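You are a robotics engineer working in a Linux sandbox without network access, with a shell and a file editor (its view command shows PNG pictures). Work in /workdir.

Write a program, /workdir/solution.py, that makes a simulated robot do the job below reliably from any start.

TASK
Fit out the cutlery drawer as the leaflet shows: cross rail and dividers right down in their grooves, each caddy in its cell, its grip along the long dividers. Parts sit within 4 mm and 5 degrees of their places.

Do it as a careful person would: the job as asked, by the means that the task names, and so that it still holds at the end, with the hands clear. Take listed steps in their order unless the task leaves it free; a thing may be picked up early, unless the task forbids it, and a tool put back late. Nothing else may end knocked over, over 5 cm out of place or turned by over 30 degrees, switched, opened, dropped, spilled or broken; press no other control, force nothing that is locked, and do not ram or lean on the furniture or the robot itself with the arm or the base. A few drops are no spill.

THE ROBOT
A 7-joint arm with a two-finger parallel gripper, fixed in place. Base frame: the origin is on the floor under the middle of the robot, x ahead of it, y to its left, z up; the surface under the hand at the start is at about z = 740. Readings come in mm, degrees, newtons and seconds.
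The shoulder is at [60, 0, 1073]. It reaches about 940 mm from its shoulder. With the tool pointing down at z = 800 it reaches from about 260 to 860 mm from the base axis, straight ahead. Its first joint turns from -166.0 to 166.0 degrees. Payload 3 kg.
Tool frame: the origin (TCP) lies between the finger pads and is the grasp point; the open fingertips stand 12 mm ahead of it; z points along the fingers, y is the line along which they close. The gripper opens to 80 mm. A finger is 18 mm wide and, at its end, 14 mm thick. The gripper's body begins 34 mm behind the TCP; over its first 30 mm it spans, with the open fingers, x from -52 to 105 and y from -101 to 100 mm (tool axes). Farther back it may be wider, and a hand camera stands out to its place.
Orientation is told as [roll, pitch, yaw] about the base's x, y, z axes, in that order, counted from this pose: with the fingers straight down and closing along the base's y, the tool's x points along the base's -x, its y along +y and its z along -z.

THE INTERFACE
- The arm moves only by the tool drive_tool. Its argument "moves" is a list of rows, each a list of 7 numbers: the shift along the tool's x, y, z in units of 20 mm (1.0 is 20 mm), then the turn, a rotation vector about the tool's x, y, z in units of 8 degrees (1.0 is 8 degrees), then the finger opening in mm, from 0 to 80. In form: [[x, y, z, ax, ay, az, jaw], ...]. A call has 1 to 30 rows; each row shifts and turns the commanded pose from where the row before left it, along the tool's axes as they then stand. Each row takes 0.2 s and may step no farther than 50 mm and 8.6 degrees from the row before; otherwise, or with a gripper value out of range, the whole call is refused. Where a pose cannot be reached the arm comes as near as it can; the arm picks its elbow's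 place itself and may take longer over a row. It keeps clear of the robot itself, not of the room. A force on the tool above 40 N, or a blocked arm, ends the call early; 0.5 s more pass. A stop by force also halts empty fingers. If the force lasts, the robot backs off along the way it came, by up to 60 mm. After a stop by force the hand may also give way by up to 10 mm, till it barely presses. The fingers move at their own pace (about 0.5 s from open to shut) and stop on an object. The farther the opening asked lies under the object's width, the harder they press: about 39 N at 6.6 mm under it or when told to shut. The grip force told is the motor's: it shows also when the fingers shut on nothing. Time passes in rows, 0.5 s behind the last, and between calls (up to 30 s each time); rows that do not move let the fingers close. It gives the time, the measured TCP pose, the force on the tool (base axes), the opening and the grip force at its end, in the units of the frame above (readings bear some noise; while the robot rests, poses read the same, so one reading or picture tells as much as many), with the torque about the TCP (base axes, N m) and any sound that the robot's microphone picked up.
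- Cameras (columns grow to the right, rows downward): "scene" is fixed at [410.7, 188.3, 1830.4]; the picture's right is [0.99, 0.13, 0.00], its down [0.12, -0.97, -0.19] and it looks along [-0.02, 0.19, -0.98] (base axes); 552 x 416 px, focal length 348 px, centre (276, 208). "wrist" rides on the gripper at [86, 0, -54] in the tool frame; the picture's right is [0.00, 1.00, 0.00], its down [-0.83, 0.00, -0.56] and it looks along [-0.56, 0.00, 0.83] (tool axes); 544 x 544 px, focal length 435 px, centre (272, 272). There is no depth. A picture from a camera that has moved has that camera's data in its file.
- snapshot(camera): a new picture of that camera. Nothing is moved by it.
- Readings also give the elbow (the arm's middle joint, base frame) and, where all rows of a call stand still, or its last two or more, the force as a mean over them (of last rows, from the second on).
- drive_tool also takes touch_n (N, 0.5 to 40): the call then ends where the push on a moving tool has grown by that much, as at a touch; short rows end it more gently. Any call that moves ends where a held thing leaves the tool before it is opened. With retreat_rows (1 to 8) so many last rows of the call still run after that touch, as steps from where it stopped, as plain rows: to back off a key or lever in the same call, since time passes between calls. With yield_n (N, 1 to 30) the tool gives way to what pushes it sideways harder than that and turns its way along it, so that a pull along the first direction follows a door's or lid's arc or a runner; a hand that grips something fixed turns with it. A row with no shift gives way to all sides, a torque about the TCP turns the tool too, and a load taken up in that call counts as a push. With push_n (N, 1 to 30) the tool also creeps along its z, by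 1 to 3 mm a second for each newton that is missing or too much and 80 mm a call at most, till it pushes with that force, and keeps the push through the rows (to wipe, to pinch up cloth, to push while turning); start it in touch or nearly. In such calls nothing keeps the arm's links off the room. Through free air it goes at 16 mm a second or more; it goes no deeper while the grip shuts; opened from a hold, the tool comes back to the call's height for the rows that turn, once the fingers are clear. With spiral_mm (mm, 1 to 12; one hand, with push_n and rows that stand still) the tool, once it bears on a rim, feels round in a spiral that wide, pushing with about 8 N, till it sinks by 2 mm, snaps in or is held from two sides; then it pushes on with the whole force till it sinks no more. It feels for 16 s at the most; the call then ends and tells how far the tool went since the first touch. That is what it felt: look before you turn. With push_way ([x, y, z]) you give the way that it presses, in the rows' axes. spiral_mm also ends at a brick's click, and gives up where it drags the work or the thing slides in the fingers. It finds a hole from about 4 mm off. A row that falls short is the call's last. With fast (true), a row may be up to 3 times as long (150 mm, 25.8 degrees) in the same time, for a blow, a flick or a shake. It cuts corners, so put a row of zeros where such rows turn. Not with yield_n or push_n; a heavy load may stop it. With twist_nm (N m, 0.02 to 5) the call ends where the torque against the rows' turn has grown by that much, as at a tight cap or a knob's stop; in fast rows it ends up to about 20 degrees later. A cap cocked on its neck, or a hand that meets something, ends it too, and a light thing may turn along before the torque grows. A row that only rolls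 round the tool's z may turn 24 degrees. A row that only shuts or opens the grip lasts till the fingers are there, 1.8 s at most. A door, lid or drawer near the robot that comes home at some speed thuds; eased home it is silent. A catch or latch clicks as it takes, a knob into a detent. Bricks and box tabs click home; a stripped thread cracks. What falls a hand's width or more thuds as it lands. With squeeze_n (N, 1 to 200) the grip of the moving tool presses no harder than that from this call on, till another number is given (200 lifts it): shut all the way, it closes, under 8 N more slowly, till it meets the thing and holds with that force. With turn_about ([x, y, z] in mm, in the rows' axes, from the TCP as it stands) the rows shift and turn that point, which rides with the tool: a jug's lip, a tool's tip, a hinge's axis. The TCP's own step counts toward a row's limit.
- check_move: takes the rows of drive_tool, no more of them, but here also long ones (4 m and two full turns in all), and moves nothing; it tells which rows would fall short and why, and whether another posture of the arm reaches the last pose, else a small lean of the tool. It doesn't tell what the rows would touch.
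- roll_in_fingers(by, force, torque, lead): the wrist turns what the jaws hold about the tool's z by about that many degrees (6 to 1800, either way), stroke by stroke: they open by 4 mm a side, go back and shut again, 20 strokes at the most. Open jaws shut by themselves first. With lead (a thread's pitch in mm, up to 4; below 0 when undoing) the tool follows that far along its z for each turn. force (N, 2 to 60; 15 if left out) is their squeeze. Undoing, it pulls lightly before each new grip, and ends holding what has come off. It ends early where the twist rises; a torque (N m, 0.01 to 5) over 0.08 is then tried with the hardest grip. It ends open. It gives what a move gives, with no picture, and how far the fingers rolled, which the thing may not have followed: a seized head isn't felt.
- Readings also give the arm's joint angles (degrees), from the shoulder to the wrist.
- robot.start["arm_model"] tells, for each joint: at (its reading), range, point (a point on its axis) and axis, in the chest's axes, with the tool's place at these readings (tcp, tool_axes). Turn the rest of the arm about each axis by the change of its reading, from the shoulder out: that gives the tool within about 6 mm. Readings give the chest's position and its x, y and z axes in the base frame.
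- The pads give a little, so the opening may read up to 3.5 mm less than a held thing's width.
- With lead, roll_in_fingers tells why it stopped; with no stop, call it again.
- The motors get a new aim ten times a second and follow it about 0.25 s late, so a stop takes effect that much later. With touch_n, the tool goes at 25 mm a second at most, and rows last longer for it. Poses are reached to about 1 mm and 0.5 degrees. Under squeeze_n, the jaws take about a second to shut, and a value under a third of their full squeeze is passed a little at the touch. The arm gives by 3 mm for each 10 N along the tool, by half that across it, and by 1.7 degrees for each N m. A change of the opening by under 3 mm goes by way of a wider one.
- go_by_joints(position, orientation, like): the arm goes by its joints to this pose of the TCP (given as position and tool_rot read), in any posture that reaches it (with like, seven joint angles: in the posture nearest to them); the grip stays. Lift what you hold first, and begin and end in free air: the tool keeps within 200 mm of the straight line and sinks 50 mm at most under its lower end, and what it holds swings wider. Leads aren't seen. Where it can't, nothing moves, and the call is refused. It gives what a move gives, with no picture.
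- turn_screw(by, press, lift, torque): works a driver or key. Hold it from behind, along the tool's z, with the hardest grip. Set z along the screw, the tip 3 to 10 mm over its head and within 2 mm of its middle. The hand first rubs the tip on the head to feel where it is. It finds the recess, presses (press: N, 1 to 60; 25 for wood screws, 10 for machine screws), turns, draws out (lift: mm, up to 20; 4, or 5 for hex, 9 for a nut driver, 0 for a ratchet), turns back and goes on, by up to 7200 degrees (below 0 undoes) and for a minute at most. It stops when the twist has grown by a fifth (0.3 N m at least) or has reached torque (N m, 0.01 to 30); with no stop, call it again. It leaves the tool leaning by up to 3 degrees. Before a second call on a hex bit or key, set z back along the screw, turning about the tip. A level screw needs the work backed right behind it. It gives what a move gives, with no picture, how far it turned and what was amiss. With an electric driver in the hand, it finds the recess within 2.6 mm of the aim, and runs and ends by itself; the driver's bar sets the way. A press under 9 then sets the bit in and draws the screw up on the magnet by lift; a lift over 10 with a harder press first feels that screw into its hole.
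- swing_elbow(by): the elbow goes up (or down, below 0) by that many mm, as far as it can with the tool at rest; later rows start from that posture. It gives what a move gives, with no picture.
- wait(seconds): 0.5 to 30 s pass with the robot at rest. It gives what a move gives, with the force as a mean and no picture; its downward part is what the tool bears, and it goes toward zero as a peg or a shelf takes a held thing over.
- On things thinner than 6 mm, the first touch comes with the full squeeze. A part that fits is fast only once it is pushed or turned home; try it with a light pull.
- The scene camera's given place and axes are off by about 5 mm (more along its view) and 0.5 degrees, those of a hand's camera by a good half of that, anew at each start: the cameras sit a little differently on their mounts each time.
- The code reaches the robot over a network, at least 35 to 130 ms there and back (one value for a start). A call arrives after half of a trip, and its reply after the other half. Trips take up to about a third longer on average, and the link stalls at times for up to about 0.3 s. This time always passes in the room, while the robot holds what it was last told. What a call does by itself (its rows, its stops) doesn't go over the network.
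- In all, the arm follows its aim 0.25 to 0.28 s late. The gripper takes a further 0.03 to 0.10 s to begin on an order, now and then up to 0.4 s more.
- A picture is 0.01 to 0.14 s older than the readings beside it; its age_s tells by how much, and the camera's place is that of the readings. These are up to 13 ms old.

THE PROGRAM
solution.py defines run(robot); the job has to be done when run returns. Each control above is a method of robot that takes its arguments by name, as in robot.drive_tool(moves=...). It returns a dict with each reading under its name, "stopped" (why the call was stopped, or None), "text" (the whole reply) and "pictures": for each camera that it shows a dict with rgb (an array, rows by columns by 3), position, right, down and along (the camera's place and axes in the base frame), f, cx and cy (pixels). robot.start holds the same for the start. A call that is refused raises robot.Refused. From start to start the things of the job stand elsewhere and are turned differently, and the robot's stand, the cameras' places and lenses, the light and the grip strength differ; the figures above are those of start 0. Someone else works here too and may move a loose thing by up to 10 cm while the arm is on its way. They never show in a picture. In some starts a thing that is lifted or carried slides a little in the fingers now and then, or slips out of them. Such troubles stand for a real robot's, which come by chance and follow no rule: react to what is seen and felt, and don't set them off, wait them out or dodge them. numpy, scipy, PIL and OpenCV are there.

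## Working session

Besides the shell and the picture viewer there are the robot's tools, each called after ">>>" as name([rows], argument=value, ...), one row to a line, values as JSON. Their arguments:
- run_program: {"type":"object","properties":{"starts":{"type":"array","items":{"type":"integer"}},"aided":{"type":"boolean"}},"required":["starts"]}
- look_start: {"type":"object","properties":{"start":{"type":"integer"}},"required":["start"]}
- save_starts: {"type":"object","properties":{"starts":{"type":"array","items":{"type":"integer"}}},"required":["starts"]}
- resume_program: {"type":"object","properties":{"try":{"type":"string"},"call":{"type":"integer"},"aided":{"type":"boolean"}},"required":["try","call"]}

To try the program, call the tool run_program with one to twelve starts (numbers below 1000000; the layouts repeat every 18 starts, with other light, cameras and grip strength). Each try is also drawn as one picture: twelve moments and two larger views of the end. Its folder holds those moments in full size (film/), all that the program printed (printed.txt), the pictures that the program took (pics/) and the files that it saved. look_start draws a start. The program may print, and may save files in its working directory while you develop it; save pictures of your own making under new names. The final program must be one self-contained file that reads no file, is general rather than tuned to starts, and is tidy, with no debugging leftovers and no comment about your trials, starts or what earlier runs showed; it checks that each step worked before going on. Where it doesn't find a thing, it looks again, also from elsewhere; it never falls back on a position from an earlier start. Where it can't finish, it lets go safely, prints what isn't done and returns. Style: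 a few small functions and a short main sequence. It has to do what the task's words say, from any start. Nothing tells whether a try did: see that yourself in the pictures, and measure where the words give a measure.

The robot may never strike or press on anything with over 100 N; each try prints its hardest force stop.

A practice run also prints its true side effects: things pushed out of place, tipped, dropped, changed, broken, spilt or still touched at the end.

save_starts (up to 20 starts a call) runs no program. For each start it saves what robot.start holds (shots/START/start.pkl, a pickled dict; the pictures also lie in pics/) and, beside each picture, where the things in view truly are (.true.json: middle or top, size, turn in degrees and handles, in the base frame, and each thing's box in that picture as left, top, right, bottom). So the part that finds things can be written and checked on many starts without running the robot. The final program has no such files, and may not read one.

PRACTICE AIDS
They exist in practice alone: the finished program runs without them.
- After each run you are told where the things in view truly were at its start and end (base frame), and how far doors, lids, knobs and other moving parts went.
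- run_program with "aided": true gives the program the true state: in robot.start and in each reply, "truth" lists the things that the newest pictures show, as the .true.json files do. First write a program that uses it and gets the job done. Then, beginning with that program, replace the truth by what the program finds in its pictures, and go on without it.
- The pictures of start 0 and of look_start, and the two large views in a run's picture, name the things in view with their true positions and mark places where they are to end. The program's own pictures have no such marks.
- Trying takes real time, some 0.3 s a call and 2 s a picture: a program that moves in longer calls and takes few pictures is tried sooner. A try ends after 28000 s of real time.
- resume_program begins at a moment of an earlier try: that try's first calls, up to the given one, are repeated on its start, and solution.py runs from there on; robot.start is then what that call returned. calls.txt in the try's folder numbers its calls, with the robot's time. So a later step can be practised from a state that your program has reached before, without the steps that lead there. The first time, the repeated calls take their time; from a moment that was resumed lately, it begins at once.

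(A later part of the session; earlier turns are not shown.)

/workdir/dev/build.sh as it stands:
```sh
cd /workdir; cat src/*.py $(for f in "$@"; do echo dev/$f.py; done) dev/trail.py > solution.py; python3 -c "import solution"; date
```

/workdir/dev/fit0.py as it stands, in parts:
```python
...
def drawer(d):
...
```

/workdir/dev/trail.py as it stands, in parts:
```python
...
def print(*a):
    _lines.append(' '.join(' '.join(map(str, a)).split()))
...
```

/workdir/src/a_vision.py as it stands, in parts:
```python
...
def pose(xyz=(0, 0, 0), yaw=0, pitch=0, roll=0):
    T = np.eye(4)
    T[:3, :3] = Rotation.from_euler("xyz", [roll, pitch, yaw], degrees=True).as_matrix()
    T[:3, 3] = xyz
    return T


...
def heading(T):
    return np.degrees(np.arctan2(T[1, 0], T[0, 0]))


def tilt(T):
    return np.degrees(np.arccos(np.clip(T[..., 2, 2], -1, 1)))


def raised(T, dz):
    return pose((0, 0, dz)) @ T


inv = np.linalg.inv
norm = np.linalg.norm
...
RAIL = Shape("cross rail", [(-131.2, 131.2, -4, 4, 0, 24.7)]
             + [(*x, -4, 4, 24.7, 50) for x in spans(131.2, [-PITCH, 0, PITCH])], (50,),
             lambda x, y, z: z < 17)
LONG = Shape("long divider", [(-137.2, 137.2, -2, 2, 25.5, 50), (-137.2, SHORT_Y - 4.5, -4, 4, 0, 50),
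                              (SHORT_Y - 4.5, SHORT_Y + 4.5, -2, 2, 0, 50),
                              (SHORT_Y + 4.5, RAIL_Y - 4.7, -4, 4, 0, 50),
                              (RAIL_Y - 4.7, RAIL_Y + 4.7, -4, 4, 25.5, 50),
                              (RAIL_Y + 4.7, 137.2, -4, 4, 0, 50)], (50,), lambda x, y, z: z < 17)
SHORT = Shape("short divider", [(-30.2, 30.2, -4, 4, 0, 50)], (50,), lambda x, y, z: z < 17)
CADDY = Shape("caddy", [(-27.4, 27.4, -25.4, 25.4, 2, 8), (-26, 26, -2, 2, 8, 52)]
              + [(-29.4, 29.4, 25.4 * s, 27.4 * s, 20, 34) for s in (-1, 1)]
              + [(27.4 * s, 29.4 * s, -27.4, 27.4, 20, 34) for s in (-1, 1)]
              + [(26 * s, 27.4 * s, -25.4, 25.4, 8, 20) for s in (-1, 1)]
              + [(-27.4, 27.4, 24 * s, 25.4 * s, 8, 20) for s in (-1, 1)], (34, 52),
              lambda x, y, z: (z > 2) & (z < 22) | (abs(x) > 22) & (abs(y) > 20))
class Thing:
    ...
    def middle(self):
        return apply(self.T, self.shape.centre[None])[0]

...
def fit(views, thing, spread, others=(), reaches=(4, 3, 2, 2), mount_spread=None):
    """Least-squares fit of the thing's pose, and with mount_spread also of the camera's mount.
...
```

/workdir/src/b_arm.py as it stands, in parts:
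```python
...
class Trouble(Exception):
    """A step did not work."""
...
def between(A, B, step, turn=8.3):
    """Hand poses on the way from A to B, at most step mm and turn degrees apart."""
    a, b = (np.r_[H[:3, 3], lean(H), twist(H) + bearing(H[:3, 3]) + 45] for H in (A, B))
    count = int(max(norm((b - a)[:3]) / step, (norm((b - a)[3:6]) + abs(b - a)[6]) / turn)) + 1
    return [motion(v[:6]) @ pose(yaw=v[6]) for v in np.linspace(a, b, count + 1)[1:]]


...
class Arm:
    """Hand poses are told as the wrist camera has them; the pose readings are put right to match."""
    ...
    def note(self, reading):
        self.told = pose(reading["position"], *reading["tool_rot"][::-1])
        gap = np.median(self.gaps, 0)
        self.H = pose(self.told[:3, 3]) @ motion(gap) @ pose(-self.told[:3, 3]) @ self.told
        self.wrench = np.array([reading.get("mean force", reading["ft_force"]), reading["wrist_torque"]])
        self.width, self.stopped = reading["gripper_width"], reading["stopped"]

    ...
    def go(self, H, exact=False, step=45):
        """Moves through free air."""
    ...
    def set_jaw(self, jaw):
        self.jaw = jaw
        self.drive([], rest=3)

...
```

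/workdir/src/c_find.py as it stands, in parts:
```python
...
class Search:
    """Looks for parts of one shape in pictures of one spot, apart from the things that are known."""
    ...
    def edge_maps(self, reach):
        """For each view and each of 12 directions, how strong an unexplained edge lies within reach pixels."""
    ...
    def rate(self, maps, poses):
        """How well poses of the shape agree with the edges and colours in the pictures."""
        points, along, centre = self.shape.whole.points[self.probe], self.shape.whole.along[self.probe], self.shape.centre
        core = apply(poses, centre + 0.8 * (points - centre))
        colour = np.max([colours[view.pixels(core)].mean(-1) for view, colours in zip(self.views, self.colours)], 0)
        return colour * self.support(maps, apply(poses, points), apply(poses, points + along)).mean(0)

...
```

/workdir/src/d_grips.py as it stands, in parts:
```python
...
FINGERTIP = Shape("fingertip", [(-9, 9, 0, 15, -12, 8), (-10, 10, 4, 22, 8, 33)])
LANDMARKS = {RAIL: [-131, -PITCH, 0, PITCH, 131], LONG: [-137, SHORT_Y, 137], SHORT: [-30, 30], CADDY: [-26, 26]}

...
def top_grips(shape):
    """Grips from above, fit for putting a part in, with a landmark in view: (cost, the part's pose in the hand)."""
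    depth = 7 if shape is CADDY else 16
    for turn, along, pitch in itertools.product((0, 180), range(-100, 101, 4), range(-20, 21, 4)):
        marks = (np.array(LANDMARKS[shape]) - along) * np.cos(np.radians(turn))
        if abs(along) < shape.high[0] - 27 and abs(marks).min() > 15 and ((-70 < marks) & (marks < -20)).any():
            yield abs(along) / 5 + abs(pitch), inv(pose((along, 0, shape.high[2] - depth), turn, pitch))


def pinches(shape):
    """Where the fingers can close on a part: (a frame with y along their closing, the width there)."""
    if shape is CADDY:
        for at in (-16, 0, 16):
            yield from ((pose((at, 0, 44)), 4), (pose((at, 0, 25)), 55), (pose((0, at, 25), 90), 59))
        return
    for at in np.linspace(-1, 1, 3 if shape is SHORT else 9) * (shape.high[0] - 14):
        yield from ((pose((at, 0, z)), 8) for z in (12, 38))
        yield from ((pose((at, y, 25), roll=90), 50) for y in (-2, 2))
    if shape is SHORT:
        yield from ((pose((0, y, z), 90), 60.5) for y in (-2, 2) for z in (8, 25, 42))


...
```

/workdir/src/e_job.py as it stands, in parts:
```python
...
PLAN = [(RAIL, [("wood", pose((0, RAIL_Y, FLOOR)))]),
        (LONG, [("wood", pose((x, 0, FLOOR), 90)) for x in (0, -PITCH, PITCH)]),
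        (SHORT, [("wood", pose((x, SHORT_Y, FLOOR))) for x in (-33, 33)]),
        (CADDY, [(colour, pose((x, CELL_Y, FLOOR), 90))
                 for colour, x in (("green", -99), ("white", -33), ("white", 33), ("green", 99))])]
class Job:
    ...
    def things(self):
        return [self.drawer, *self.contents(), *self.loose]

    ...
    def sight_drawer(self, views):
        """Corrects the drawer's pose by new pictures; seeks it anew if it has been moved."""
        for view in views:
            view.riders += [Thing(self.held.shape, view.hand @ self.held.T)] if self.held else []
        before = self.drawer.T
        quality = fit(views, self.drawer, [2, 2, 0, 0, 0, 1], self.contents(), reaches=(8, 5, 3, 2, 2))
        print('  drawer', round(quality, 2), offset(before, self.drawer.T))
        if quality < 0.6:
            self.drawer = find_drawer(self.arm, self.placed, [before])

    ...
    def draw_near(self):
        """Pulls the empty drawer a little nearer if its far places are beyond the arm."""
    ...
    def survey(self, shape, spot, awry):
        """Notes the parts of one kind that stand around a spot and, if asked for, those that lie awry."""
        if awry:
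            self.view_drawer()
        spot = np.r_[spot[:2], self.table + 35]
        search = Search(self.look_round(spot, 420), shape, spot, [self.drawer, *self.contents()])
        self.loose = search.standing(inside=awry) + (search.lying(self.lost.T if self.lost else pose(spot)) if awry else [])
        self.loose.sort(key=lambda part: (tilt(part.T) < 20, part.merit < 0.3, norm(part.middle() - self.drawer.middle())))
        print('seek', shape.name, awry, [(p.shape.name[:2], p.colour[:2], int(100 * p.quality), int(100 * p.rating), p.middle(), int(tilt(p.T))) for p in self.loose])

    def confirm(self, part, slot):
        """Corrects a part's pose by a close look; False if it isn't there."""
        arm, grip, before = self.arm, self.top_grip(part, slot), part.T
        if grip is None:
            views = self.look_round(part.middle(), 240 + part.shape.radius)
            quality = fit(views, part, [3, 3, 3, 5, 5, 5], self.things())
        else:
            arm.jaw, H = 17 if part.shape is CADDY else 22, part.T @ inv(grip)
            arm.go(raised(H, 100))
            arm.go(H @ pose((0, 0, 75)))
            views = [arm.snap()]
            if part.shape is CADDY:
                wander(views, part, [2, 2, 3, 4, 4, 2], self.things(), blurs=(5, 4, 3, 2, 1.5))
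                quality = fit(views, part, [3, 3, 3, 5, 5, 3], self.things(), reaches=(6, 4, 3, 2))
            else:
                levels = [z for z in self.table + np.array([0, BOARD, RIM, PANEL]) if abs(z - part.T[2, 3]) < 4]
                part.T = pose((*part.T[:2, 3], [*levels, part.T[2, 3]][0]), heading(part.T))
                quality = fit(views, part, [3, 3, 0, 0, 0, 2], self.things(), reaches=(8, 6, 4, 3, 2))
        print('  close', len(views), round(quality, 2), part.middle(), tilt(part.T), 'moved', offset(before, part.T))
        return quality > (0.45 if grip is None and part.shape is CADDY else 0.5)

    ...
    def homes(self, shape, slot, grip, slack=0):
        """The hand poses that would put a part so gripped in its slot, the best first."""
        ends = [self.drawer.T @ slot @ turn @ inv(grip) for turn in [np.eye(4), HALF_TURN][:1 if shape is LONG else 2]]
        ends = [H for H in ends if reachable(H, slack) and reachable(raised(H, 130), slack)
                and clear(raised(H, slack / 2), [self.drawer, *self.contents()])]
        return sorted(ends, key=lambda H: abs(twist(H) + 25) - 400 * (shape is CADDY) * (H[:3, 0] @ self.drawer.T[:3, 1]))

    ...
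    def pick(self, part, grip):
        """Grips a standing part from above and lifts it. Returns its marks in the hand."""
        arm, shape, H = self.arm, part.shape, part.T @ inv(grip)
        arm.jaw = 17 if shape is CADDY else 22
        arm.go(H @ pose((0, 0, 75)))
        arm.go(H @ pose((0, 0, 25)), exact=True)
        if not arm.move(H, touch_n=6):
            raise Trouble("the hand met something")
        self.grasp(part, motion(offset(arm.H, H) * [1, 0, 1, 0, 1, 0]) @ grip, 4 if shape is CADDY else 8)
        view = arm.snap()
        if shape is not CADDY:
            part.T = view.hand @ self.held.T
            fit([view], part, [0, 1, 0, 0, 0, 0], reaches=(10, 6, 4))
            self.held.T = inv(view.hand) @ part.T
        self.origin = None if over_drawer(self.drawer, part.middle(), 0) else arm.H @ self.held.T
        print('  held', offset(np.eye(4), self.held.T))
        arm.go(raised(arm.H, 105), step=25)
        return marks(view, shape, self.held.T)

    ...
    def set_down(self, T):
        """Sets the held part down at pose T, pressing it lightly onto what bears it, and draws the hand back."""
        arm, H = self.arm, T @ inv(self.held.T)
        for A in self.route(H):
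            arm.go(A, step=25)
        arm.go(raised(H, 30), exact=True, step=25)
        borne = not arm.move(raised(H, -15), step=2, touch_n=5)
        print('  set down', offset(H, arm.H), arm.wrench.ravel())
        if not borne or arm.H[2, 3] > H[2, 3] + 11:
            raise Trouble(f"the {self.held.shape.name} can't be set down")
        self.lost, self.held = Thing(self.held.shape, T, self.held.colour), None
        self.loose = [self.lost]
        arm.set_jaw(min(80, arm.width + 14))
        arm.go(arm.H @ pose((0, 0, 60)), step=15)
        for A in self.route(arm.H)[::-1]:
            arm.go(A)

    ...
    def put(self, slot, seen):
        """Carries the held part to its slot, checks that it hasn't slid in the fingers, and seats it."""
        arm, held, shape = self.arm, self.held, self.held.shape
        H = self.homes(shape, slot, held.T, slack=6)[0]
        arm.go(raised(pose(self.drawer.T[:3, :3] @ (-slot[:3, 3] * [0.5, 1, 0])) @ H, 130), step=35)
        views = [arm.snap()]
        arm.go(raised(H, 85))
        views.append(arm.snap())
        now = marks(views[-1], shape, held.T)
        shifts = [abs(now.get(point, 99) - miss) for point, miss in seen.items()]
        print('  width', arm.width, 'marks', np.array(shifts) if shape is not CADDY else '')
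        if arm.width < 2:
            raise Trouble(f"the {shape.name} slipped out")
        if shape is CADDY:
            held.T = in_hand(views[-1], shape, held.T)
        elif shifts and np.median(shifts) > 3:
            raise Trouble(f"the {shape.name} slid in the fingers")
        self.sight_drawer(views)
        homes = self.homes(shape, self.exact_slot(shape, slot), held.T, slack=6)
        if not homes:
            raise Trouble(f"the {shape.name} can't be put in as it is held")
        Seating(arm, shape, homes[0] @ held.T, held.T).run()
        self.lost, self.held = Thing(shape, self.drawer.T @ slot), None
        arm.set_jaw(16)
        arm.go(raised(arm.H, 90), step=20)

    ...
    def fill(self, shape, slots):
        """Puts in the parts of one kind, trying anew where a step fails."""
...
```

>>> run_program(starts=[2,15,18,19,20,21,22,23,24,25], aided=true)

```text
start 2: the program ran to its end; ended at 883 s after 519 calls; force stops 0; side effects: none; picture: runs/022_start2/film.png
truly, at the start (base frame, mm): cutlery drawer box middle [472.0, 502.0, 782.0], turned 131.0 degrees; notched cross rail middle [276.0, 651.0, 774.0], turned 51.0 degrees; long divider middle [160.0, 746.0, 774.0], turned 51.0 degrees; long divider middle [199.0, 714.0, 774.0], turned 51.0 degrees; long divider middle [237.0, 683.0, 774.0], turned 51.0 degrees; short divider middle [559.0, 212.0, 774.0], turned 45.0 degrees; short divider middle [615.0, 156.0, 774.0], turned 45.0 degrees; green caddy middle [626.0, 293.0, 775.0], turned -45.0 degrees; white caddy middle [697.0, 223.0, 775.0], turned -45.0 degrees; white caddy middle [701.0, 392.0, 775.0], turned -140.0 degrees; green caddy middle [775.0, 249.0, 775.0], turned -135.0 degrees; cutlery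 drawer parts board middle [218.0, 698.0, 752.0], turned -39.0 degrees
truly, at the end (base frame, mm): cutlery drawer box middle [472.0, 502.0, 782.0], turned 131.0 degrees; notched cross rail middle [402.0, 441.0, 773.0], turned 131.0 degrees; long divider middle [410.0, 536.0, 773.0], turned -139.0 degrees; long divider middle [496.0, 436.0, 773.0], turned -139.0 degrees; long divider middle [453.0, 486.0, 773.0], turned -139.0 degrees; short divider middle [505.0, 487.0, 773.0], turned 132.0 degrees; short divider middle [461.0, 537.0, 773.0], turned 131.0 degrees; green caddy middle [440.0, 343.0, 774.0], turned 131.0 degrees; white caddy middle [353.0, 444.0, 774.0], turned 131.0 degrees; white caddy middle [396.0, 393.0, 774.0], turned -49.0 degrees; green caddy middle [310.0, 493.0, 774.0], turned 131.0 degrees; cutlery drawer parts board middle [218.0, 699.0, 752.0], turned -39.0 degrees; cutlery drawer parts board middle [661.0, 258.0, 752.0], turned -45.0 degrees
truly, parts that move: brown spares box left lid wing turns from 90 (shut) to 0 (open) degrees: 0 at the start, 0 to 0 on the way, 0 at the end; brown spares box tuck flap turns from 90 (shut) to 0 (open) degrees: -0 at the start, -0 to -0 on the way, -0 at the end
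10 seated; ['short divider slid in the fingers']

start 15: the program ran to its end; ended at 854 s after 515 calls; force stops 0; side effects: none; picture: runs/022_start15/film.png
truly, at the start (base frame, mm): cutlery drawer box middle [368.0, 400.0, 782.0], turned -44.0 degrees; notched cross rail middle [174.0, 526.0, 774.0], turned 48.0 degrees; long divider middle [63.0, 626.0, 774.0], turned 48.0 degrees; long divider middle [100.0, 593.0, 774.0], turned 48.0 degrees; long divider middle [137.0, 559.0, 774.0], turned 48.0 degrees; short divider middle [470.0, 78.0, 774.0], turned 53.0 degrees; short divider middle [534.0, 30.0, 774.0], turned 53.0 degrees; green caddy middle [545.0, 164.0, 775.0], turned -113.0 degrees; white caddy middle [601.0, 98.0, 775.0], turned 35.0 degrees; white caddy middle [614.0, 312.0, 772.0], turned -96.0 degrees; green caddy middle [716.0, 139.0, 775.0], turned -56.0 degrees; cutlery drawer parts board middle [118.0, 576.0, 752.0], turned -42.0 degrees
truly, at the end (base frame, mm): cutlery drawer box middle [368.0, 400.0, 782.0], turned -44.0 degrees; notched cross rail middle [433.0, 466.0, 773.0], turned 136.0 degrees; long divider middle [433.0, 371.0, 773.0], turned 46.0 degrees; long divider middle [339.0, 464.0, 773.0], turned 46.0 degrees; long divider middle [385.0, 418.0, 773.0], turned 46.0 degrees; short divider middle [334.0, 412.0, 773.0], turned 135.0 degrees; short divider middle [381.0, 366.0, 773.0], turned 135.0 degrees; green caddy middle [388.0, 561.0, 774.0], turned -44.0 degrees; white caddy middle [481.0, 468.0, 774.0], turned 135.0 degrees; white caddy middle [435.0, 514.0, 774.0], turned -44.0 degrees; green caddy middle [529.0, 422.0, 774.0], turned -44.0 degrees; cutlery drawer leaflet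 middle [613.0, 584.0, 873.0], turned -43.0 degrees; cutlery drawer parts board middle [118.0, 576.0, 752.0], turned -42.0 degrees; cutlery drawer parts board middle [566.0, 137.0, 752.0], turned -37.0 degrees
truly, parts that move: brown spares box left lid wing turns from 90 (shut) to 0 (open) degrees: 0 at the start, 0 to 0 on the way, 0 at the end; brown spares box tuck flap turns from 90 (shut) to 0 (open) degrees: -0 at the start, -0 to -0 on the way, -0 at the end; brown spares box lid turns from 90 (shut) to 0 (open) degrees: -0 at the start, -0 to -0 on the way, -0 at the end
10 seated; []

start 18: the program ran to its end; ended at 993 s after 588 calls; force stops 0; side effects: none; picture: runs/022_start18/film.png
truly, at the start (base frame, mm): cutlery drawer box middle [462.0, 476.0, 782.0], turned -45.0 degrees; notched cross rail middle [290.0, 646.0, 774.0], turned 53.0 degrees; long divider middle [170.0, 736.0, 774.0], turned 53.0 degrees; long divider middle [210.0, 706.0, 774.0], turned 53.0 degrees; long divider middle [250.0, 676.0, 774.0], turned 53.0 degrees; short divider middle [555.0, 204.0, 774.0], turned 44.0 degrees; short divider middle [611.0, 146.0, 774.0], turned 44.0 degrees; green caddy middle [669.0, 338.0, 775.0], turned 175.0 degrees; white caddy middle [726.0, 196.0, 775.0], turned 82.0 degrees; white caddy middle [760.0, 450.0, 766.0], turned -161.0 degrees; green caddy middle [829.0, 388.0, 766.0], turned -144.0 degrees; cutlery drawer parts board middle [230.0, 691.0, 752.0], turned -37.0 degrees
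truly, at the end (base frame, mm): cutlery drawer box middle [462.0, 476.0, 782.0], turned -45.0 degrees; notched cross rail middle [528.0, 541.0, 773.0], turned 135.0 degrees; long divider middle [527.0, 447.0, 773.0], turned 45.0 degrees; long divider middle [433.0, 541.0, 773.0], turned 45.0 degrees; long divider middle [480.0, 494.0, 773.0], turned 45.0 degrees; short divider middle [428.0, 489.0, 773.0], turned 135.0 degrees; short divider middle [475.0, 443.0, 773.0], turned 135.0 degrees; green caddy middle [483.0, 637.0, 774.0], turned 135.0 degrees; white caddy middle [576.0, 543.0, 774.0], turned 135.0 degrees; white caddy middle [530.0, 590.0, 774.0], turned 135.0 degrees; green caddy middle [623.0, 496.0, 774.0], turned 135.0 degrees; cutlery drawer parts board middle [230.0, 691.0, 752.0], turned -37.0 degrees; cutlery drawer leaflet middle [672.0, 762.0, 873.0], turned -50.0 degrees; cutlery drawer parts board middle [659.0, 248.0, 752.0], turned -46.0 degrees
truly, parts that move: brown spares box tuck flap turns from 90 (shut) to 0 (open) degrees: -0 at the start, -0 to -0 on the way, -0 at the end; brown spares box left lid wing turns from 90 (shut) to 0 (open) degrees: 0 at the start, 0 to 0 on the way, 0 at the end; brown spares box lid turns from 90 (shut) to 0 (open) degrees: -0 at the start, -0 to -0 on the way, -0 at the end
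10 seated; ['fingers missed the caddy']

start 19: the program ran to its end; ended at 943 s after 567 calls; force stops 0; side effects: none; picture: runs/022_start19/film.png
truly, at the start (base frame, mm): cutlery drawer box middle [398.0, 582.0, 782.0], turned -44.0 degrees; notched cross rail middle [189.0, 701.0, 774.0], turned 47.0 degrees; long divider middle [80.0, 804.0, 774.0], turned 47.0 degrees; long divider middle [116.0, 770.0, 774.0], turned 47.0 degrees; long divider middle [153.0, 736.0, 774.0], turned 47.0 degrees; short divider middle [509.0, 261.0, 774.0], turned 37.0 degrees; short divider middle [557.0, 198.0, 774.0], turned 37.0 degrees; green caddy middle [587.0, 333.0, 775.0], turned -53.0 degrees; white caddy middle [711.0, 187.0, 772.0], turned 20.0 degrees; white caddy middle [662.0, 390.0, 775.0], turned -53.0 degrees; green caddy middle [786.0, 304.0, 775.0], turned -177.0 degrees; cutlery drawer parts board middle [617.0, 293.0, 752.0], turned -53.0 degrees
truly, at the end (base frame, mm): cutlery drawer box middle [398.0, 582.0, 782.0], turned -44.0 degrees; notched cross rail middle [463.0, 649.0, 773.0], turned -44.0 degrees; long divider middle [463.0, 554.0, 773.0], turned 46.0 degrees; long divider middle [368.0, 647.0, 773.0], turned 46.0 degrees; long divider middle [415.0, 601.0, 773.0], turned 46.0 degrees; short divider middle [363.0, 595.0, 773.0], turned 136.0 degrees; short divider middle [411.0, 550.0, 773.0], turned 136.0 degrees; green caddy middle [417.0, 744.0, 774.0], turned -44.0 degrees; white caddy middle [511.0, 653.0, 774.0], turned -44.0 degrees; white caddy middle [462.0, 697.0, 774.0], turned 136.0 degrees; green caddy middle [558.0, 605.0, 774.0], turned 136.0 degrees; cutlery drawer parts board middle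 [136.0, 752.0, 752.0], turned -43.0 degrees; cutlery drawer leaflet middle [635.0, 807.0, 873.0], turned -41.0 degrees; cutlery drawer parts board middle [617.0, 293.0, 752.0], turned -53.0 degrees
truly, parts that move: brown spares box left lid wing turns from 90 (shut) to 0 (open) degrees: 0 at the start, 0 to 0 on the way, 0 at the end; brown spares box tuck flap turns from 90 (shut) to 0 (open) degrees: -0 at the start, -0 to -0 on the way, -0 at the end; brown spares box lid turns from 90 (shut) to 0 (open) degrees: -0 at the start, -0 to -0 on the way, -0 at the end
10 seated; ['short divider slid in the fingers']

start 20: the program ran to its end; ended at 818 s after 499 calls; force stops 0; side effects: none; picture: runs/022_start20/film.png
truly, at the start (base frame, mm): cutlery drawer box middle [472.0, 503.0, 782.0], turned 131.0 degrees; notched cross rail middle [276.0, 651.0, 774.0], turned 51.0 degrees; long divider middle [160.0, 746.0, 774.0], turned 51.0 degrees; long divider middle [198.0, 714.0, 774.0], turned 51.0 degrees; long divider middle [237.0, 683.0, 774.0], turned 51.0 degrees; short divider middle [559.0, 212.0, 774.0], turned 45.0 degrees; short divider middle [615.0, 156.0, 774.0], turned 45.0 degrees; green caddy middle [626.0, 294.0, 775.0], turned -45.0 degrees; white caddy middle [696.0, 223.0, 775.0], turned -45.0 degrees; white caddy middle [701.0, 393.0, 775.0], turned -140.0 degrees; green caddy middle [775.0, 249.0, 775.0], turned -135.0 degrees; cutlery drawer parts board middle [661.0, 258.0, 752.0], turned -45.0 degrees
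truly, at the end (base frame, mm): cutlery drawer box middle [472.0, 503.0, 782.0], turned 131.0 degrees; notched cross rail middle [401.0, 441.0, 773.0], turned 131.0 degrees; long divider middle [409.0, 535.0, 773.0], turned -139.0 degrees; long divider middle [496.0, 435.0, 773.0], turned -139.0 degrees; long divider middle [452.0, 485.0, 773.0], turned -139.0 degrees; short divider middle [505.0, 486.0, 773.0], turned 131.0 degrees; short divider middle [461.0, 537.0, 773.0], turned 131.0 degrees; green caddy middle [440.0, 343.0, 774.0], turned 131.0 degrees; white caddy middle [353.0, 443.0, 774.0], turned 131.0 degrees; white caddy middle [396.0, 392.0, 774.0], turned -49.0 degrees; green caddy middle [310.0, 492.0, 774.0], turned 131.0 degrees; cutlery drawer parts board middle [218.0, 698.0, 752.0], turned -39.0 degrees; cutlery drawer parts board middle [661.0, 258.0, 752.0], turned -45.0 degrees
truly, parts that move: brown spares box left lid wing turns from 90 (shut) to 0 (open) degrees: 0 at the start, 0 to 0 on the way, 0 at the end; brown spares box tuck flap turns from 90 (shut) to 0 (open) degrees: -0 at the start, -0 to -0 on the way, -0 at the end
10 seated; []

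start 21: the program ran to its end; ended at 863 s after 533 calls; force stops 0; side effects: none; picture: runs/022_start21/film.png
truly, at the start (base frame, mm): cutlery drawer box middle [389.0, 428.0, 782.0], turned -43.0 degrees; notched cross rail middle [195.0, 564.0, 774.0], turned 45.0 degrees; long divider middle [89.0, 671.0, 774.0], turned 45.0 degrees; long divider middle [124.0, 636.0, 774.0], turned 45.0 degrees; long divider middle [160.0, 600.0, 774.0], turned 45.0 degrees; short divider middle [488.0, 141.0, 774.0], turned 45.0 degrees; short divider middle [544.0, 85.0, 774.0], turned 45.0 degrees; green caddy middle [528.0, 212.0, 775.0], turned 123.0 degrees; white caddy middle [651.0, 102.0, 775.0], turned 126.0 degrees; white caddy middle [614.0, 355.0, 775.0], turned 14.0 degrees; green caddy middle [769.0, 245.0, 772.0], turned -152.0 degrees; cutlery drawer parts board middle [590.0, 187.0, 752.0], turned -45.0 degrees
truly, at the end (base frame, mm): cutlery drawer box middle [389.0, 428.0, 782.0], turned -43.0 degrees; notched cross rail middle [452.0, 497.0, 773.0], turned 137.0 degrees; long divider middle [454.0, 403.0, 773.0], turned 47.0 degrees; long divider middle [357.0, 492.0, 773.0], turned 47.0 degrees; long divider middle [406.0, 448.0, 773.0], turned 47.0 degrees; short divider middle [355.0, 440.0, 773.0], turned 138.0 degrees; short divider middle [403.0, 396.0, 773.0], turned 137.0 degrees; green caddy middle [402.0, 590.0, 774.0], turned 137.0 degrees; white caddy middle [501.0, 502.0, 774.0], turned 137.0 degrees; white caddy middle [451.0, 546.0, 774.0], turned -43.0 degrees; green caddy middle [548.0, 455.0, 774.0], turned 137.0 degrees; cutlery drawer parts board middle [142.0, 618.0, 752.0], turned -45.0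 degrees; cutlery drawer leaflet middle [631.0, 681.0, 873.0], turned -42.0 degrees; cutlery drawer parts board middle [590.0, 187.0, 752.0], turned -45.0 degrees
truly, parts that move: brown spares box left lid wing turns from 90 (shut) to 0 (open) degrees: 0 at the start, 0 to 0 on the way, 0 at the end; brown spares box tuck flap turns from 90 (shut) to 0 (open) degrees: -0 at the start, -0 to -0 on the way, -0 at the end; brown spares box lid turns from 90 (shut) to 0 (open) degrees: -0 at the start, -0 to -0 on the way, -0 at the end
10 seated; []

start 22: the program ran to its end; ended at 814 s after 505 calls; force stops 0; side effects: none; picture: runs/022_start22/film.png
truly, at the start (base frame, mm): cutlery drawer box middle [299.0, 410.0, 782.0], turned -44.0 degrees; notched cross rail middle [109.0, 551.0, 774.0], turned 44.0 degrees; long divider middle [4.0, 658.0, 774.0], turned 44.0 degrees; long divider middle [39.0, 622.0, 774.0], turned 44.0 degrees; long divider middle [74.0, 586.0, 774.0], turned 44.0 degrees; short divider middle [425.0, 121.0, 774.0], turned 46.0 degrees; short divider middle [483.0, 66.0, 774.0], turned 46.0 degrees; green caddy middle [511.0, 206.0, 775.0], turned 135.0 degrees; white caddy middle [654.0, 91.0, 772.0], turned 36.0 degrees; white caddy middle [497.0, 294.0, 775.0], turned -50.0 degrees; green caddy middle [653.0, 213.0, 775.0], turned 62.0 degrees; cutlery drawer parts board middle [56.0, 604.0, 752.0], turned -46.0 degrees
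truly, at the end (base frame, mm): cutlery drawer box middle [299.0, 410.0, 782.0], turned -44.0 degrees; notched cross rail middle [363.0, 477.0, 773.0], turned 136.0 degrees; long divider middle [364.0, 382.0, 773.0], turned 46.0 degrees; long divider middle [268.0, 474.0, 773.0], turned 46.0 degrees; long divider middle [315.0, 428.0, 773.0], turned 46.0 degrees; short divider middle [264.0, 422.0, 773.0], turned 136.0 degrees; short divider middle [311.0, 377.0, 773.0], turned 136.0 degrees; green caddy middle [316.0, 571.0, 774.0], turned 136.0 degrees; white caddy middle [412.0, 480.0, 774.0], turned 136.0 degrees; white caddy middle [365.0, 526.0, 774.0], turned -44.0 degrees; green caddy middle [458.0, 434.0, 774.0], turned 136.0 degrees; cutlery drawer parts board middle [56.0, 604.0, 752.0], turned -46.0 degrees; cutlery drawer leaflet middle [586.0, 658.0, 873.0], turned -53.0 degrees; cutlery drawer parts board middle [527.0, 169.0, 752.0], turned -44.0 degrees
truly, parts that move: brown spares box left lid wing turns from 90 (shut) to 0 (open) degrees: 0 at the start, 0 to 0 on the way, 0 at the end; brown spares box tuck flap turns from 90 (shut) to 0 (open) degrees: -0 at the start, -0 to -0 on the way, -0 at the end
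10 seated; []

start 23: the program ran to its end; ended at 889 s after 524 calls; force stops 0; side effects: none; picture: runs/022_start23/film.png
truly, at the start (base frame, mm): cutlery drawer box middle [383.0, 489.0, 782.0], turned -42.0 degrees; notched cross rail middle [200.0, 644.0, 774.0], turned 44.0 degrees; long divider middle [95.0, 751.0, 774.0], turned 44.0 degrees; long divider middle [130.0, 715.0, 774.0], turned 44.0 degrees; long divider middle [165.0, 680.0, 774.0], turned 44.0 degrees; short divider middle [488.0, 212.0, 774.0], turned 45.0 degrees; short divider middle [544.0, 156.0, 774.0], turned 45.0 degrees; green caddy middle [549.0, 327.0, 775.0], turned -146.0 degrees; white caddy middle [653.0, 195.0, 775.0], turned -73.0 degrees; white caddy middle [656.0, 450.0, 771.0], turned -90.0 degrees; green caddy middle [744.0, 290.0, 775.0], turned 93.0 degrees
truly, at the end (base frame, mm): cutlery drawer box middle [383.0, 490.0, 782.0], turned -42.0 degrees; notched cross rail middle [445.0, 559.0, 773.0], turned 138.0 degrees; long divider middle [449.0, 465.0, 773.0], turned 48.0 degrees; long divider middle [350.0, 553.0, 773.0], turned 48.0 degrees; long divider middle [400.0, 509.0, 773.0], turned 48.0 degrees; short divider middle [348.0, 501.0, 773.0], turned 139.0 degrees; short divider middle [397.0, 458.0, 773.0], turned 138.0 degrees; green caddy middle [394.0, 651.0, 774.0], turned 139.0 degrees; white caddy middle [493.0, 564.0, 774.0], turned -42.0 degrees; white caddy middle [443.0, 608.0, 774.0], turned -42.0 degrees; green caddy middle [542.0, 520.0, 774.0], turned 138.0 degrees; cutlery drawer leaflet middle [653.0, 667.0, 873.0], turned -45.0 degrees; cutlery drawer parts board middle [147.0, 698.0, 752.0], turned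 -46.0 degrees; cutlery drawer parts board middle [590.0, 258.0, 752.0], turned -45.0 degrees
truly, parts that move: brown spares box left lid wing turns from 90 (shut) to 0 (open) degrees: 0 at the start, 0 to 0 on the way, 0 at the end; brown spares box tuck flap turns from 90 (shut) to 0 (open) degrees: -0 at the start, -0 to -0 on the way, -0 at the end; brown spares box lid turns from 90 (shut) to 0 (open) degrees: -0 at the start, -0 to -0 on the way, -0 at the end
10 seated; ['arm was stopped: stopped in row 9: the']

start 24: the program ran to its end; ended at 897 s after 529 calls; force stops 0; side effects: none; picture: runs/022_start24/film.png
truly, at the start (base frame, mm): cutlery drawer box middle [260.0, 443.0, 782.0], turned -44.0 degrees; notched cross rail middle [136.0, 651.0, 774.0], turned 49.0 degrees; long divider middle [23.0, 750.0, 774.0], turned 49.0 degrees; long divider middle [61.0, 717.0, 774.0], turned 49.0 degrees; long divider middle [98.0, 684.0, 774.0], turned 49.0 degrees; short divider middle [405.0, 125.0, 774.0], turned 52.0 degrees; short divider middle [468.0, 76.0, 774.0], turned 52.0 degrees; green caddy middle [478.0, 188.0, 775.0], turned 91.0 degrees; white caddy middle [600.0, 236.0, 775.0], turned -65.0 degrees; white caddy middle [497.0, 348.0, 775.0], turned -161.0 degrees; green caddy middle [645.0, 337.0, 766.0], turned -100.0 degrees; cutlery drawer parts board middle [501.0, 183.0, 752.0], turned -38.0 degrees
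truly, at the end (base frame, mm): cutlery drawer box middle [260.0, 443.0, 782.0], turned -44.0 degrees; notched cross rail middle [325.0, 510.0, 773.0], turned 136.0 degrees; long divider middle [325.0, 415.0, 773.0], turned 46.0 degrees; long divider middle [230.0, 508.0, 773.0], turned 46.0 degrees; long divider middle [278.0, 461.0, 773.0], turned 46.0 degrees; short divider middle [226.0, 456.0, 773.0], turned 136.0 degrees; short divider middle [274.0, 410.0, 773.0], turned 136.0 degrees; green caddy middle [279.0, 604.0, 774.0], turned 135.0 degrees; white caddy middle [374.0, 512.0, 774.0], turned -44.0 degrees; white caddy middle [327.0, 559.0, 774.0], turned 136.0 degrees; green caddy middle [421.0, 466.0, 774.0], turned -44.0 degrees; cutlery drawer parts board middle [79.0, 701.0, 752.0], turned -41.0 degrees; cutlery drawer leaflet middle [464.0, 749.0, 873.0], turned -51.0 degrees; cutlery drawer parts board middle [501.0, 183.0, 752.0], turned -38.0 degrees
truly, parts that move: brown spares box tuck flap turns from 90 (shut) to 0 (open) degrees: -0 at the start, -0 to -0 on the way, -0 at the end; brown spares box left lid wing turns from 90 (shut) to 0 (open) degrees: 0 at the start, 0 to 0 on the way, 0 at the end; brown spares box lid turns from 90 (shut) to 0 (open) degrees: -0 at the start, -0 to -0 on the way, -0 at the end
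10 seated; ['arm was stopped: stopped in row 7: the']

start 25: the program ran to its end; ended at 875 s after 518 calls; force stops 0; side effects: none; picture: runs/022_start25/film.png
truly, at the start (base frame, mm): cutlery drawer box middle [436.0, 625.0, 782.0], turned -45.0 degrees; notched cross rail middle [240.0, 758.0, 774.0], turned 52.0 degrees; long divider middle [122.0, 851.0, 774.0], turned 52.0 degrees; long divider middle [162.0, 820.0, 774.0], turned 52.0 degrees; long divider middle [201.0, 789.0, 774.0], turned 52.0 degrees; short divider middle [510.0, 311.0, 774.0], turned 43.0 degrees; short divider middle [564.0, 252.0, 774.0], turned 43.0 degrees; green caddy middle [587.0, 370.0, 775.0], turned 112.0 degrees; white caddy middle [659.0, 281.0, 775.0], turned -132.0 degrees; white caddy middle [622.0, 511.0, 775.0], turned 146.0 degrees; green caddy middle [716.0, 338.0, 775.0], turned 120.0 degrees; cutlery drawer parts board middle [614.0, 353.0, 752.0], turned -47.0 degrees
truly, at the end (base frame, mm): cutlery drawer box middle [412.0, 597.0, 782.0], turned -46.0 degrees; notched cross rail middle [479.0, 662.0, 773.0], turned 134.0 degrees; long divider middle [476.0, 567.0, 773.0], turned 44.0 degrees; long divider middle [383.0, 662.0, 773.0], turned 44.0 degrees; long divider middle [430.0, 615.0, 773.0], turned 44.0 degrees; short divider middle [377.0, 611.0, 773.0], turned 135.0 degrees; short divider middle [424.0, 564.0, 773.0], turned 133.0 degrees; green caddy middle [435.0, 758.0, 774.0], turned -46.0 degrees; white caddy middle [526.0, 661.0, 774.0], turned 134.0 degrees; white caddy middle [481.0, 711.0, 774.0], turned 134.0 degrees; green caddy middle [573.0, 614.0, 774.0], turned -46.0 degrees; cutlery drawer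 parts board middle [181.0, 805.0, 752.0], turned -38.0 degrees; cutlery drawer parts board middle [614.0, 353.0, 752.0], turned -47.0 degrees; cutlery drawer leaflet middle [624.0, 906.0, 873.0], turned -45.0 degrees
truly, parts that move: brown spares box left lid wing turns from 90 (shut) to 0 (open) degrees: 0 at the start, 0 to 0 on the way, 0 at the end
10 seated; []
```

```bash
cd /workdir; for s in 23 24 2 19; do echo "== $s"; grep -v -E '^(#|want)' runs/022_start$s/log.txt | grep -B4 -A5 TROUBLE | cut -c1-190; done; grep -h -E 'in after [1-9]' runs/022_*/log.txt | sort | uniq -c; grep -h '^inspect' runs/022_*/log.txt | python3 -c "
import sys,re,numpy as np
R={}
for l in sys.stdin:
    v=[float(x) for x in re.findall(r'-?\d+\.?\d*',l)]; R.setdefault(l.split()[1],[]).append(v)
np.set_printoptions(precision=2,suppress=True)
for k,v in R.items(): v=np.array(v); print(k,v[:,0].min(),abs(v[:,1:]).max(0))
"
```

```text
== 23
close 1 0.79 [742.7 290.2 776.5] 0.18704466240779447 moved [-0.4 -0.1 0.2 0.1 -0.2 -0.1]
PART caddy green
grip 3.6 [-0.1 0.1 -0.1 0. -0. 0. ]
held [ 0.2 0. -45.6 0. -0.1 0. ]
TROUBLE the arm was stopped: stopped in row 9: the held thing left the tool; the commanded pose is now the measured one
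drawer 0.91 [ 0. -0.1 0. 0. 0. -0. ]
seek caddy True [('ca', 'wh', 61, 46, array([706.3, 529.3, 788.4]), 143), ('ca', 'gr', 70, 53, array([685.3, 405.9, 772.9]), 10)]
close 1 0.83 [685.2 405.8 772.7] 10.670863780696548 moved [-0.2 -0.1 -0.2 -0.3 0. 0.1]
PART caddy green
grip 3.8 [-0.1 -0. -0.1 0. -0. -0. ]
== 24
close 1 0.73 [478.9 189.3 776.4] 0.38903190385661784 moved [-0.6 0.1 0.1 0.2 0.2 -0.1]
PART caddy green
grip 3.5 [ 0.2 0.3 0.3 -0. 0. 0. ]
held [ 0.6 0. -44.6 0. 0. 0. ]
TROUBLE the arm was stopped: stopped in row 7: the held thing left the tool; the commanded pose is now the measured one
drawer 0.9 [-0.1 -0.1 0. 0. 0. 0. ]
seek caddy True [('ca', 'gr', 65, 61, array([474. , 177.2, 776.7]), 0), ('ca', 'gr', 68, 55, array([646.7, 336.3, 767.4]), 0), ('ca', 'wh', 76, 60, array([601.4, 235.4, 776.9]), 0)]
close 1 0.72 [473.5 177.2 776.2] 0.44601088346355067 moved [-1.1 -0. -0.5 -0. 1.1 0.2]
PART caddy green
grip 3.6 [0. 0.1 0.7 0. 0. 0. ]
== 2
PART short divider wood
grip 7.4 [-0.1 0. 0.5 0. -0. 0. ]
held [ -0.5 0.6 -34.2 -0. 0.1 -0. ]
width 7.3 marks [98.2 94.3 94.3 5.6 9. 5.1]
TROUBLE the short divider slid in the fingers
in hand 0.89 [ 1.6 0. -15. 0. -1.2 0. ]
set down [-0.3 -0.5 -1.3 -0.1 0.1 -0. ] [-0.5 0.4 0.5 0. 0. 0. ]
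close 1 0.9 [614.4 156.4 774.1] 8.537736462515939e-07 moved [-0.6 -0.7 -0.2 -0.2 -0.4 -0.2]
PART short divider wood
grip 7.5 [-0.1 0.1 0. 0. -0. -0. ]
== 19
PART short divider wood
grip 7.4 [ 0.1 0.1 0. -0. 0. 0. ]
held [ 0.8 -0.3 -34. 0. 0.1 0. ]
width 7.4 marks [0.8 0.8 2.9 3.7 3.4 4.1]
TROUBLE the short divider slid in the fingers
in hand 0.83 [ 0.7 0.1 -0.9 0. 0.8 -0. ]
set down [-0.3 0.1 -0.5 0.2 -0.1 -0.3] [-0.5 -0.8 0.8 -0. 0. -0. ]
close 1 0.96 [507.5 258.4 774.3] 8.537736462515939e-07 moved [-1.7 0.3 0.1 0.5 -0. 0. ]
PART short divider wood
grip 7.5 [0.2 0.2 0. 0. 0. 0. ]
      1 [0, 1] in after 1
cross 0.75 [0.6 0.6 0.9 0.1 0.3 0.3]
long 0.73 [1.1 0.7 1.6 0.2 0.3 0.3]
short 0.82 [1.  1.4 0.8 0.1 0.4 0.7]
caddy 0.6 [1.8 1.8 1.2 0.2 0.9 0.4]
```

```bash
cd /workdir && cp -r src src_v2 && python3 - <<'EOF'
p='src/d_grips.py'; s=open(p).read()
a=s.index('    depth = 7 if shape is CADDY'); b=s.index('def pinches')
s=s[:a]+'''    depths = {CADDY: (16, 7), SHORT: (17, 8)}.get(shape, (22, 15, 8))
    for turn, along, pitch, depth in itertools.product((0, 180), range(-100, 101, 4), range(-20, 21, 4), depths):
        marks = (np.array(LANDMARKS[shape]) - along) * np.cos(np.radians(turn))
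        if abs(along) < shape.high[0] - 25 and abs(marks).min() > 15 and ((-70 < marks) & (marks < -8 - depth)).any():
            yield abs(along) / 5 + abs(pitch) - depth, inv(pose((along, 0, shape.high[2] - depth), turn, pitch))


'''+s[b:]
open(p,'w').write(s)
EOF
cat > /tmp/g.py <<'EOF'
exec(open('dev/common.py').read())
for sh in (RAIL,LONG,SHORT,CADDY):
    G=sorted(top_grips(sh),key=lambda g:g[0]); print(sh.name,len(G),[(round(c,1),inv(g)[:3,3].round().tolist(),round(heading(inv(g)))) for c,g in G[:3]])
EOF
python3 /tmp/g.py; grep -h '^held' runs/022_*/log.txt | awk '{print $2,$3,$4,$5,$6,$7,$8}' | head -24
```

```text
cross rail 1430 [(-18.8, [-16.0, 0.0, 28.0], 0), (-18.8, [16.0, -0.0, 28.0], 180), (-18.0, [-20.0, 0.0, 28.0], 0)]
long divider 1298 [(-22.0, [0.0, 0.0, 28.0], 0), (-21.2, [-4.0, 0.0, 28.0], 0), (-21.2, [4.0, 0.0, 28.0], 0)]
short divider 132 [(-17.0, [0.0, 0.0, 33.0], 0), (-17.0, [-0.0, -0.0, 33.0], 180), (-16.2, [-4.0, 0.0, 33.0], 0)]
caddy 110 [(-16.0, [0.0, 0.0, 36.0], 0), (-16.0, [-0.0, -0.0, 36.0], 180), (-15.2, [4.0, 0.0, 36.0], 0)]
[ 16.2 -0.2 -34.2 -0.3 0. -180.
[ -0. -0.2 -34.1 -0. -0. 0.
[ 1.3 -0.2 -34.5 -0. 0.2 0.
[ 1. -0.2 -34. -0. -0.1 -0.
[ -0.9 -0.2 -32.5 -0. 0.1 0.
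[ 1.1 -0.2 -33. -0. -0. 0.
[ -0.3 0. -44.6 -0. 0. -180.
[ 0.4 0. -45. -0.4 0. -180.
[ 0.3 0. -44. -0.2 0. -180.
[ -0. 0. -44.5 0. 0.2 0.
[ 17.7 -0.2 -34.3 -0.1 0. -180.
[ 1.5 -0.1 -33.4 0. 0.1 0.
[ -0.6 -0.2 -33.6 -0. -0.2 -0.
[ 0.2 -0.2 -34. 0. 0.2 -0.
[ 0.1 -0.1 -34.5 -0. 0.2 -0.
[ 0.9 -0.2 -35. 0. -0. -0.
[ -0.5 0. -45.1 0. 0.1 0.
[ -1. 0. -45.9 0. -0.1 0.
[ -0.7 0. -45.6 0. 0.2 0.
[ -0.4 0. -44.5 -0.3 0. -180.
[ 14.8 -0.3 -35. 0. -0.1 0.
[ -1.7 -0.3 -32.7 -0. 0.2 -0.
[ -0.2 -0.2 -33.9 0. -0. -0.
[ 5.6 -0.3 -34.2 0. 4.1 -0.
```

```bash
cd /workdir && python3 - <<'EOF'
p='src/d_grips.py'; s=open(p).read()
s=s.replace('''        if abs(along) < shape.high[0] - 25 and abs(marks).min() > 15 and ((-70 < marks) & (marks < -8 - depth)).any():
''','''        if (abs(along) < shape.high[0] - (27 if depth < 20 else 70) and abs(marks).min() > 15
                and ((-70 < marks) & (marks < -8 - depth)).any()):
''')
open(p,'w').write(s)
p='src/e_job.py'; s=open(p).read()
s=s.replace("17 if part.shape is CADDY else 22","OPENING[part.shape]").replace("17 if shape is CADDY else 22","OPENING[shape]")
s=s.replace("        arm.set_jaw(16)\n","        arm.set_jaw(min(16, OPENING[shape]))\n")
s=s.replace('''        arm.set_jaw(min(80, arm.width + 14))
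        arm.go(arm.H @ pose((0, 0, 60)), step=15)''','''        arm.set_jaw(min(80, arm.width + 10))
        arm.go(arm.H @ pose((0, 0, 60)), step=15)''')
s=s.replace("key=lambda part: (tilt(part.T) < 20, part.merit < 0.3, norm(","key=lambda part: (part.merit < 0.3, tilt(part.T) < 20, norm(")
s=s.replace('''            quality = fit(views, part, [3, 3, 3, 5, 5, 5], self.things())
        else:''','''            quality = fit(views, part, [3, 3, 3, 5, 5, 5], self.things())
            search = Search(views, part.shape, part.middle(), self.things())
            print('  rating', search.rate(search.edge_maps(1), part.T[None])[0])
        else:''')
open(p,'w').write(s)
p='src/d_grips.py'; s=open(p).read()
s=s.replace('''LANDMARKS =''','''OPENING = {RAIL: 22, LONG: 22, SHORT: 22, CADDY: 13}
LANDMARKS =''')
open(p,'w').write(s)
EOF
cat > dev/drop.py <<'EOF'


# experiment: let one part of a chosen kind fall on the way, and go on until that kind is in
def _drop_run(robot):
    seed = int(abs(robot.start['pictures']['scene']['rgb'].astype(int).sum())) % 100000
    rng = np.random.default_rng(seed)
    job = Job(Arm(robot)); arm = job.arm
    target = int(rng.choice(TARGETS)); count = [0]; put = job.put
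    def faulty(slot, seen):
        count[0] += 1
        if count[0] != target + 1: return put(slot, seen)
        H = job.homes(job.held.shape, slot, job.held.T, slack=6)[0]
        path = between(arm.H, raised(pose(job.drawer.T[:3, :3] @ (-slot[:3, 3] * [0.5, 1, 0])) @ H, 130), 35)
        k = rng.integers(0, len(path) + 1) if rng.random() < .6 else 0
        arm.aim = arm.H
        rows = arm.rows(path[:k + 1 if k else 0], 2)
        for r in rows[max(k - 1, 0):]: r[6] = 11.
        arm.note(robot.drive_tool(moves=rows)); arm.set_jaw(0)
        print('DROP', k, len(path)); builtins.print('drop', target, k, len(path))
        raise Trouble('the test drop')
    job.put = faulty
    job.draw_near()
    done = 0
    for shape, slots in PLAN:
        job.fill(shape, slots[:target + 1 - done] if shape is LONG else slots); done += len(slots)
        if done > target: break
run = _drop_run
EOF
echo 'TARGETS = [0, 0, 1, 1, 2]' > dev/tg.py; sh dev/build.sh drop tg
```

```text
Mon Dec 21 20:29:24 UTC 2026
```

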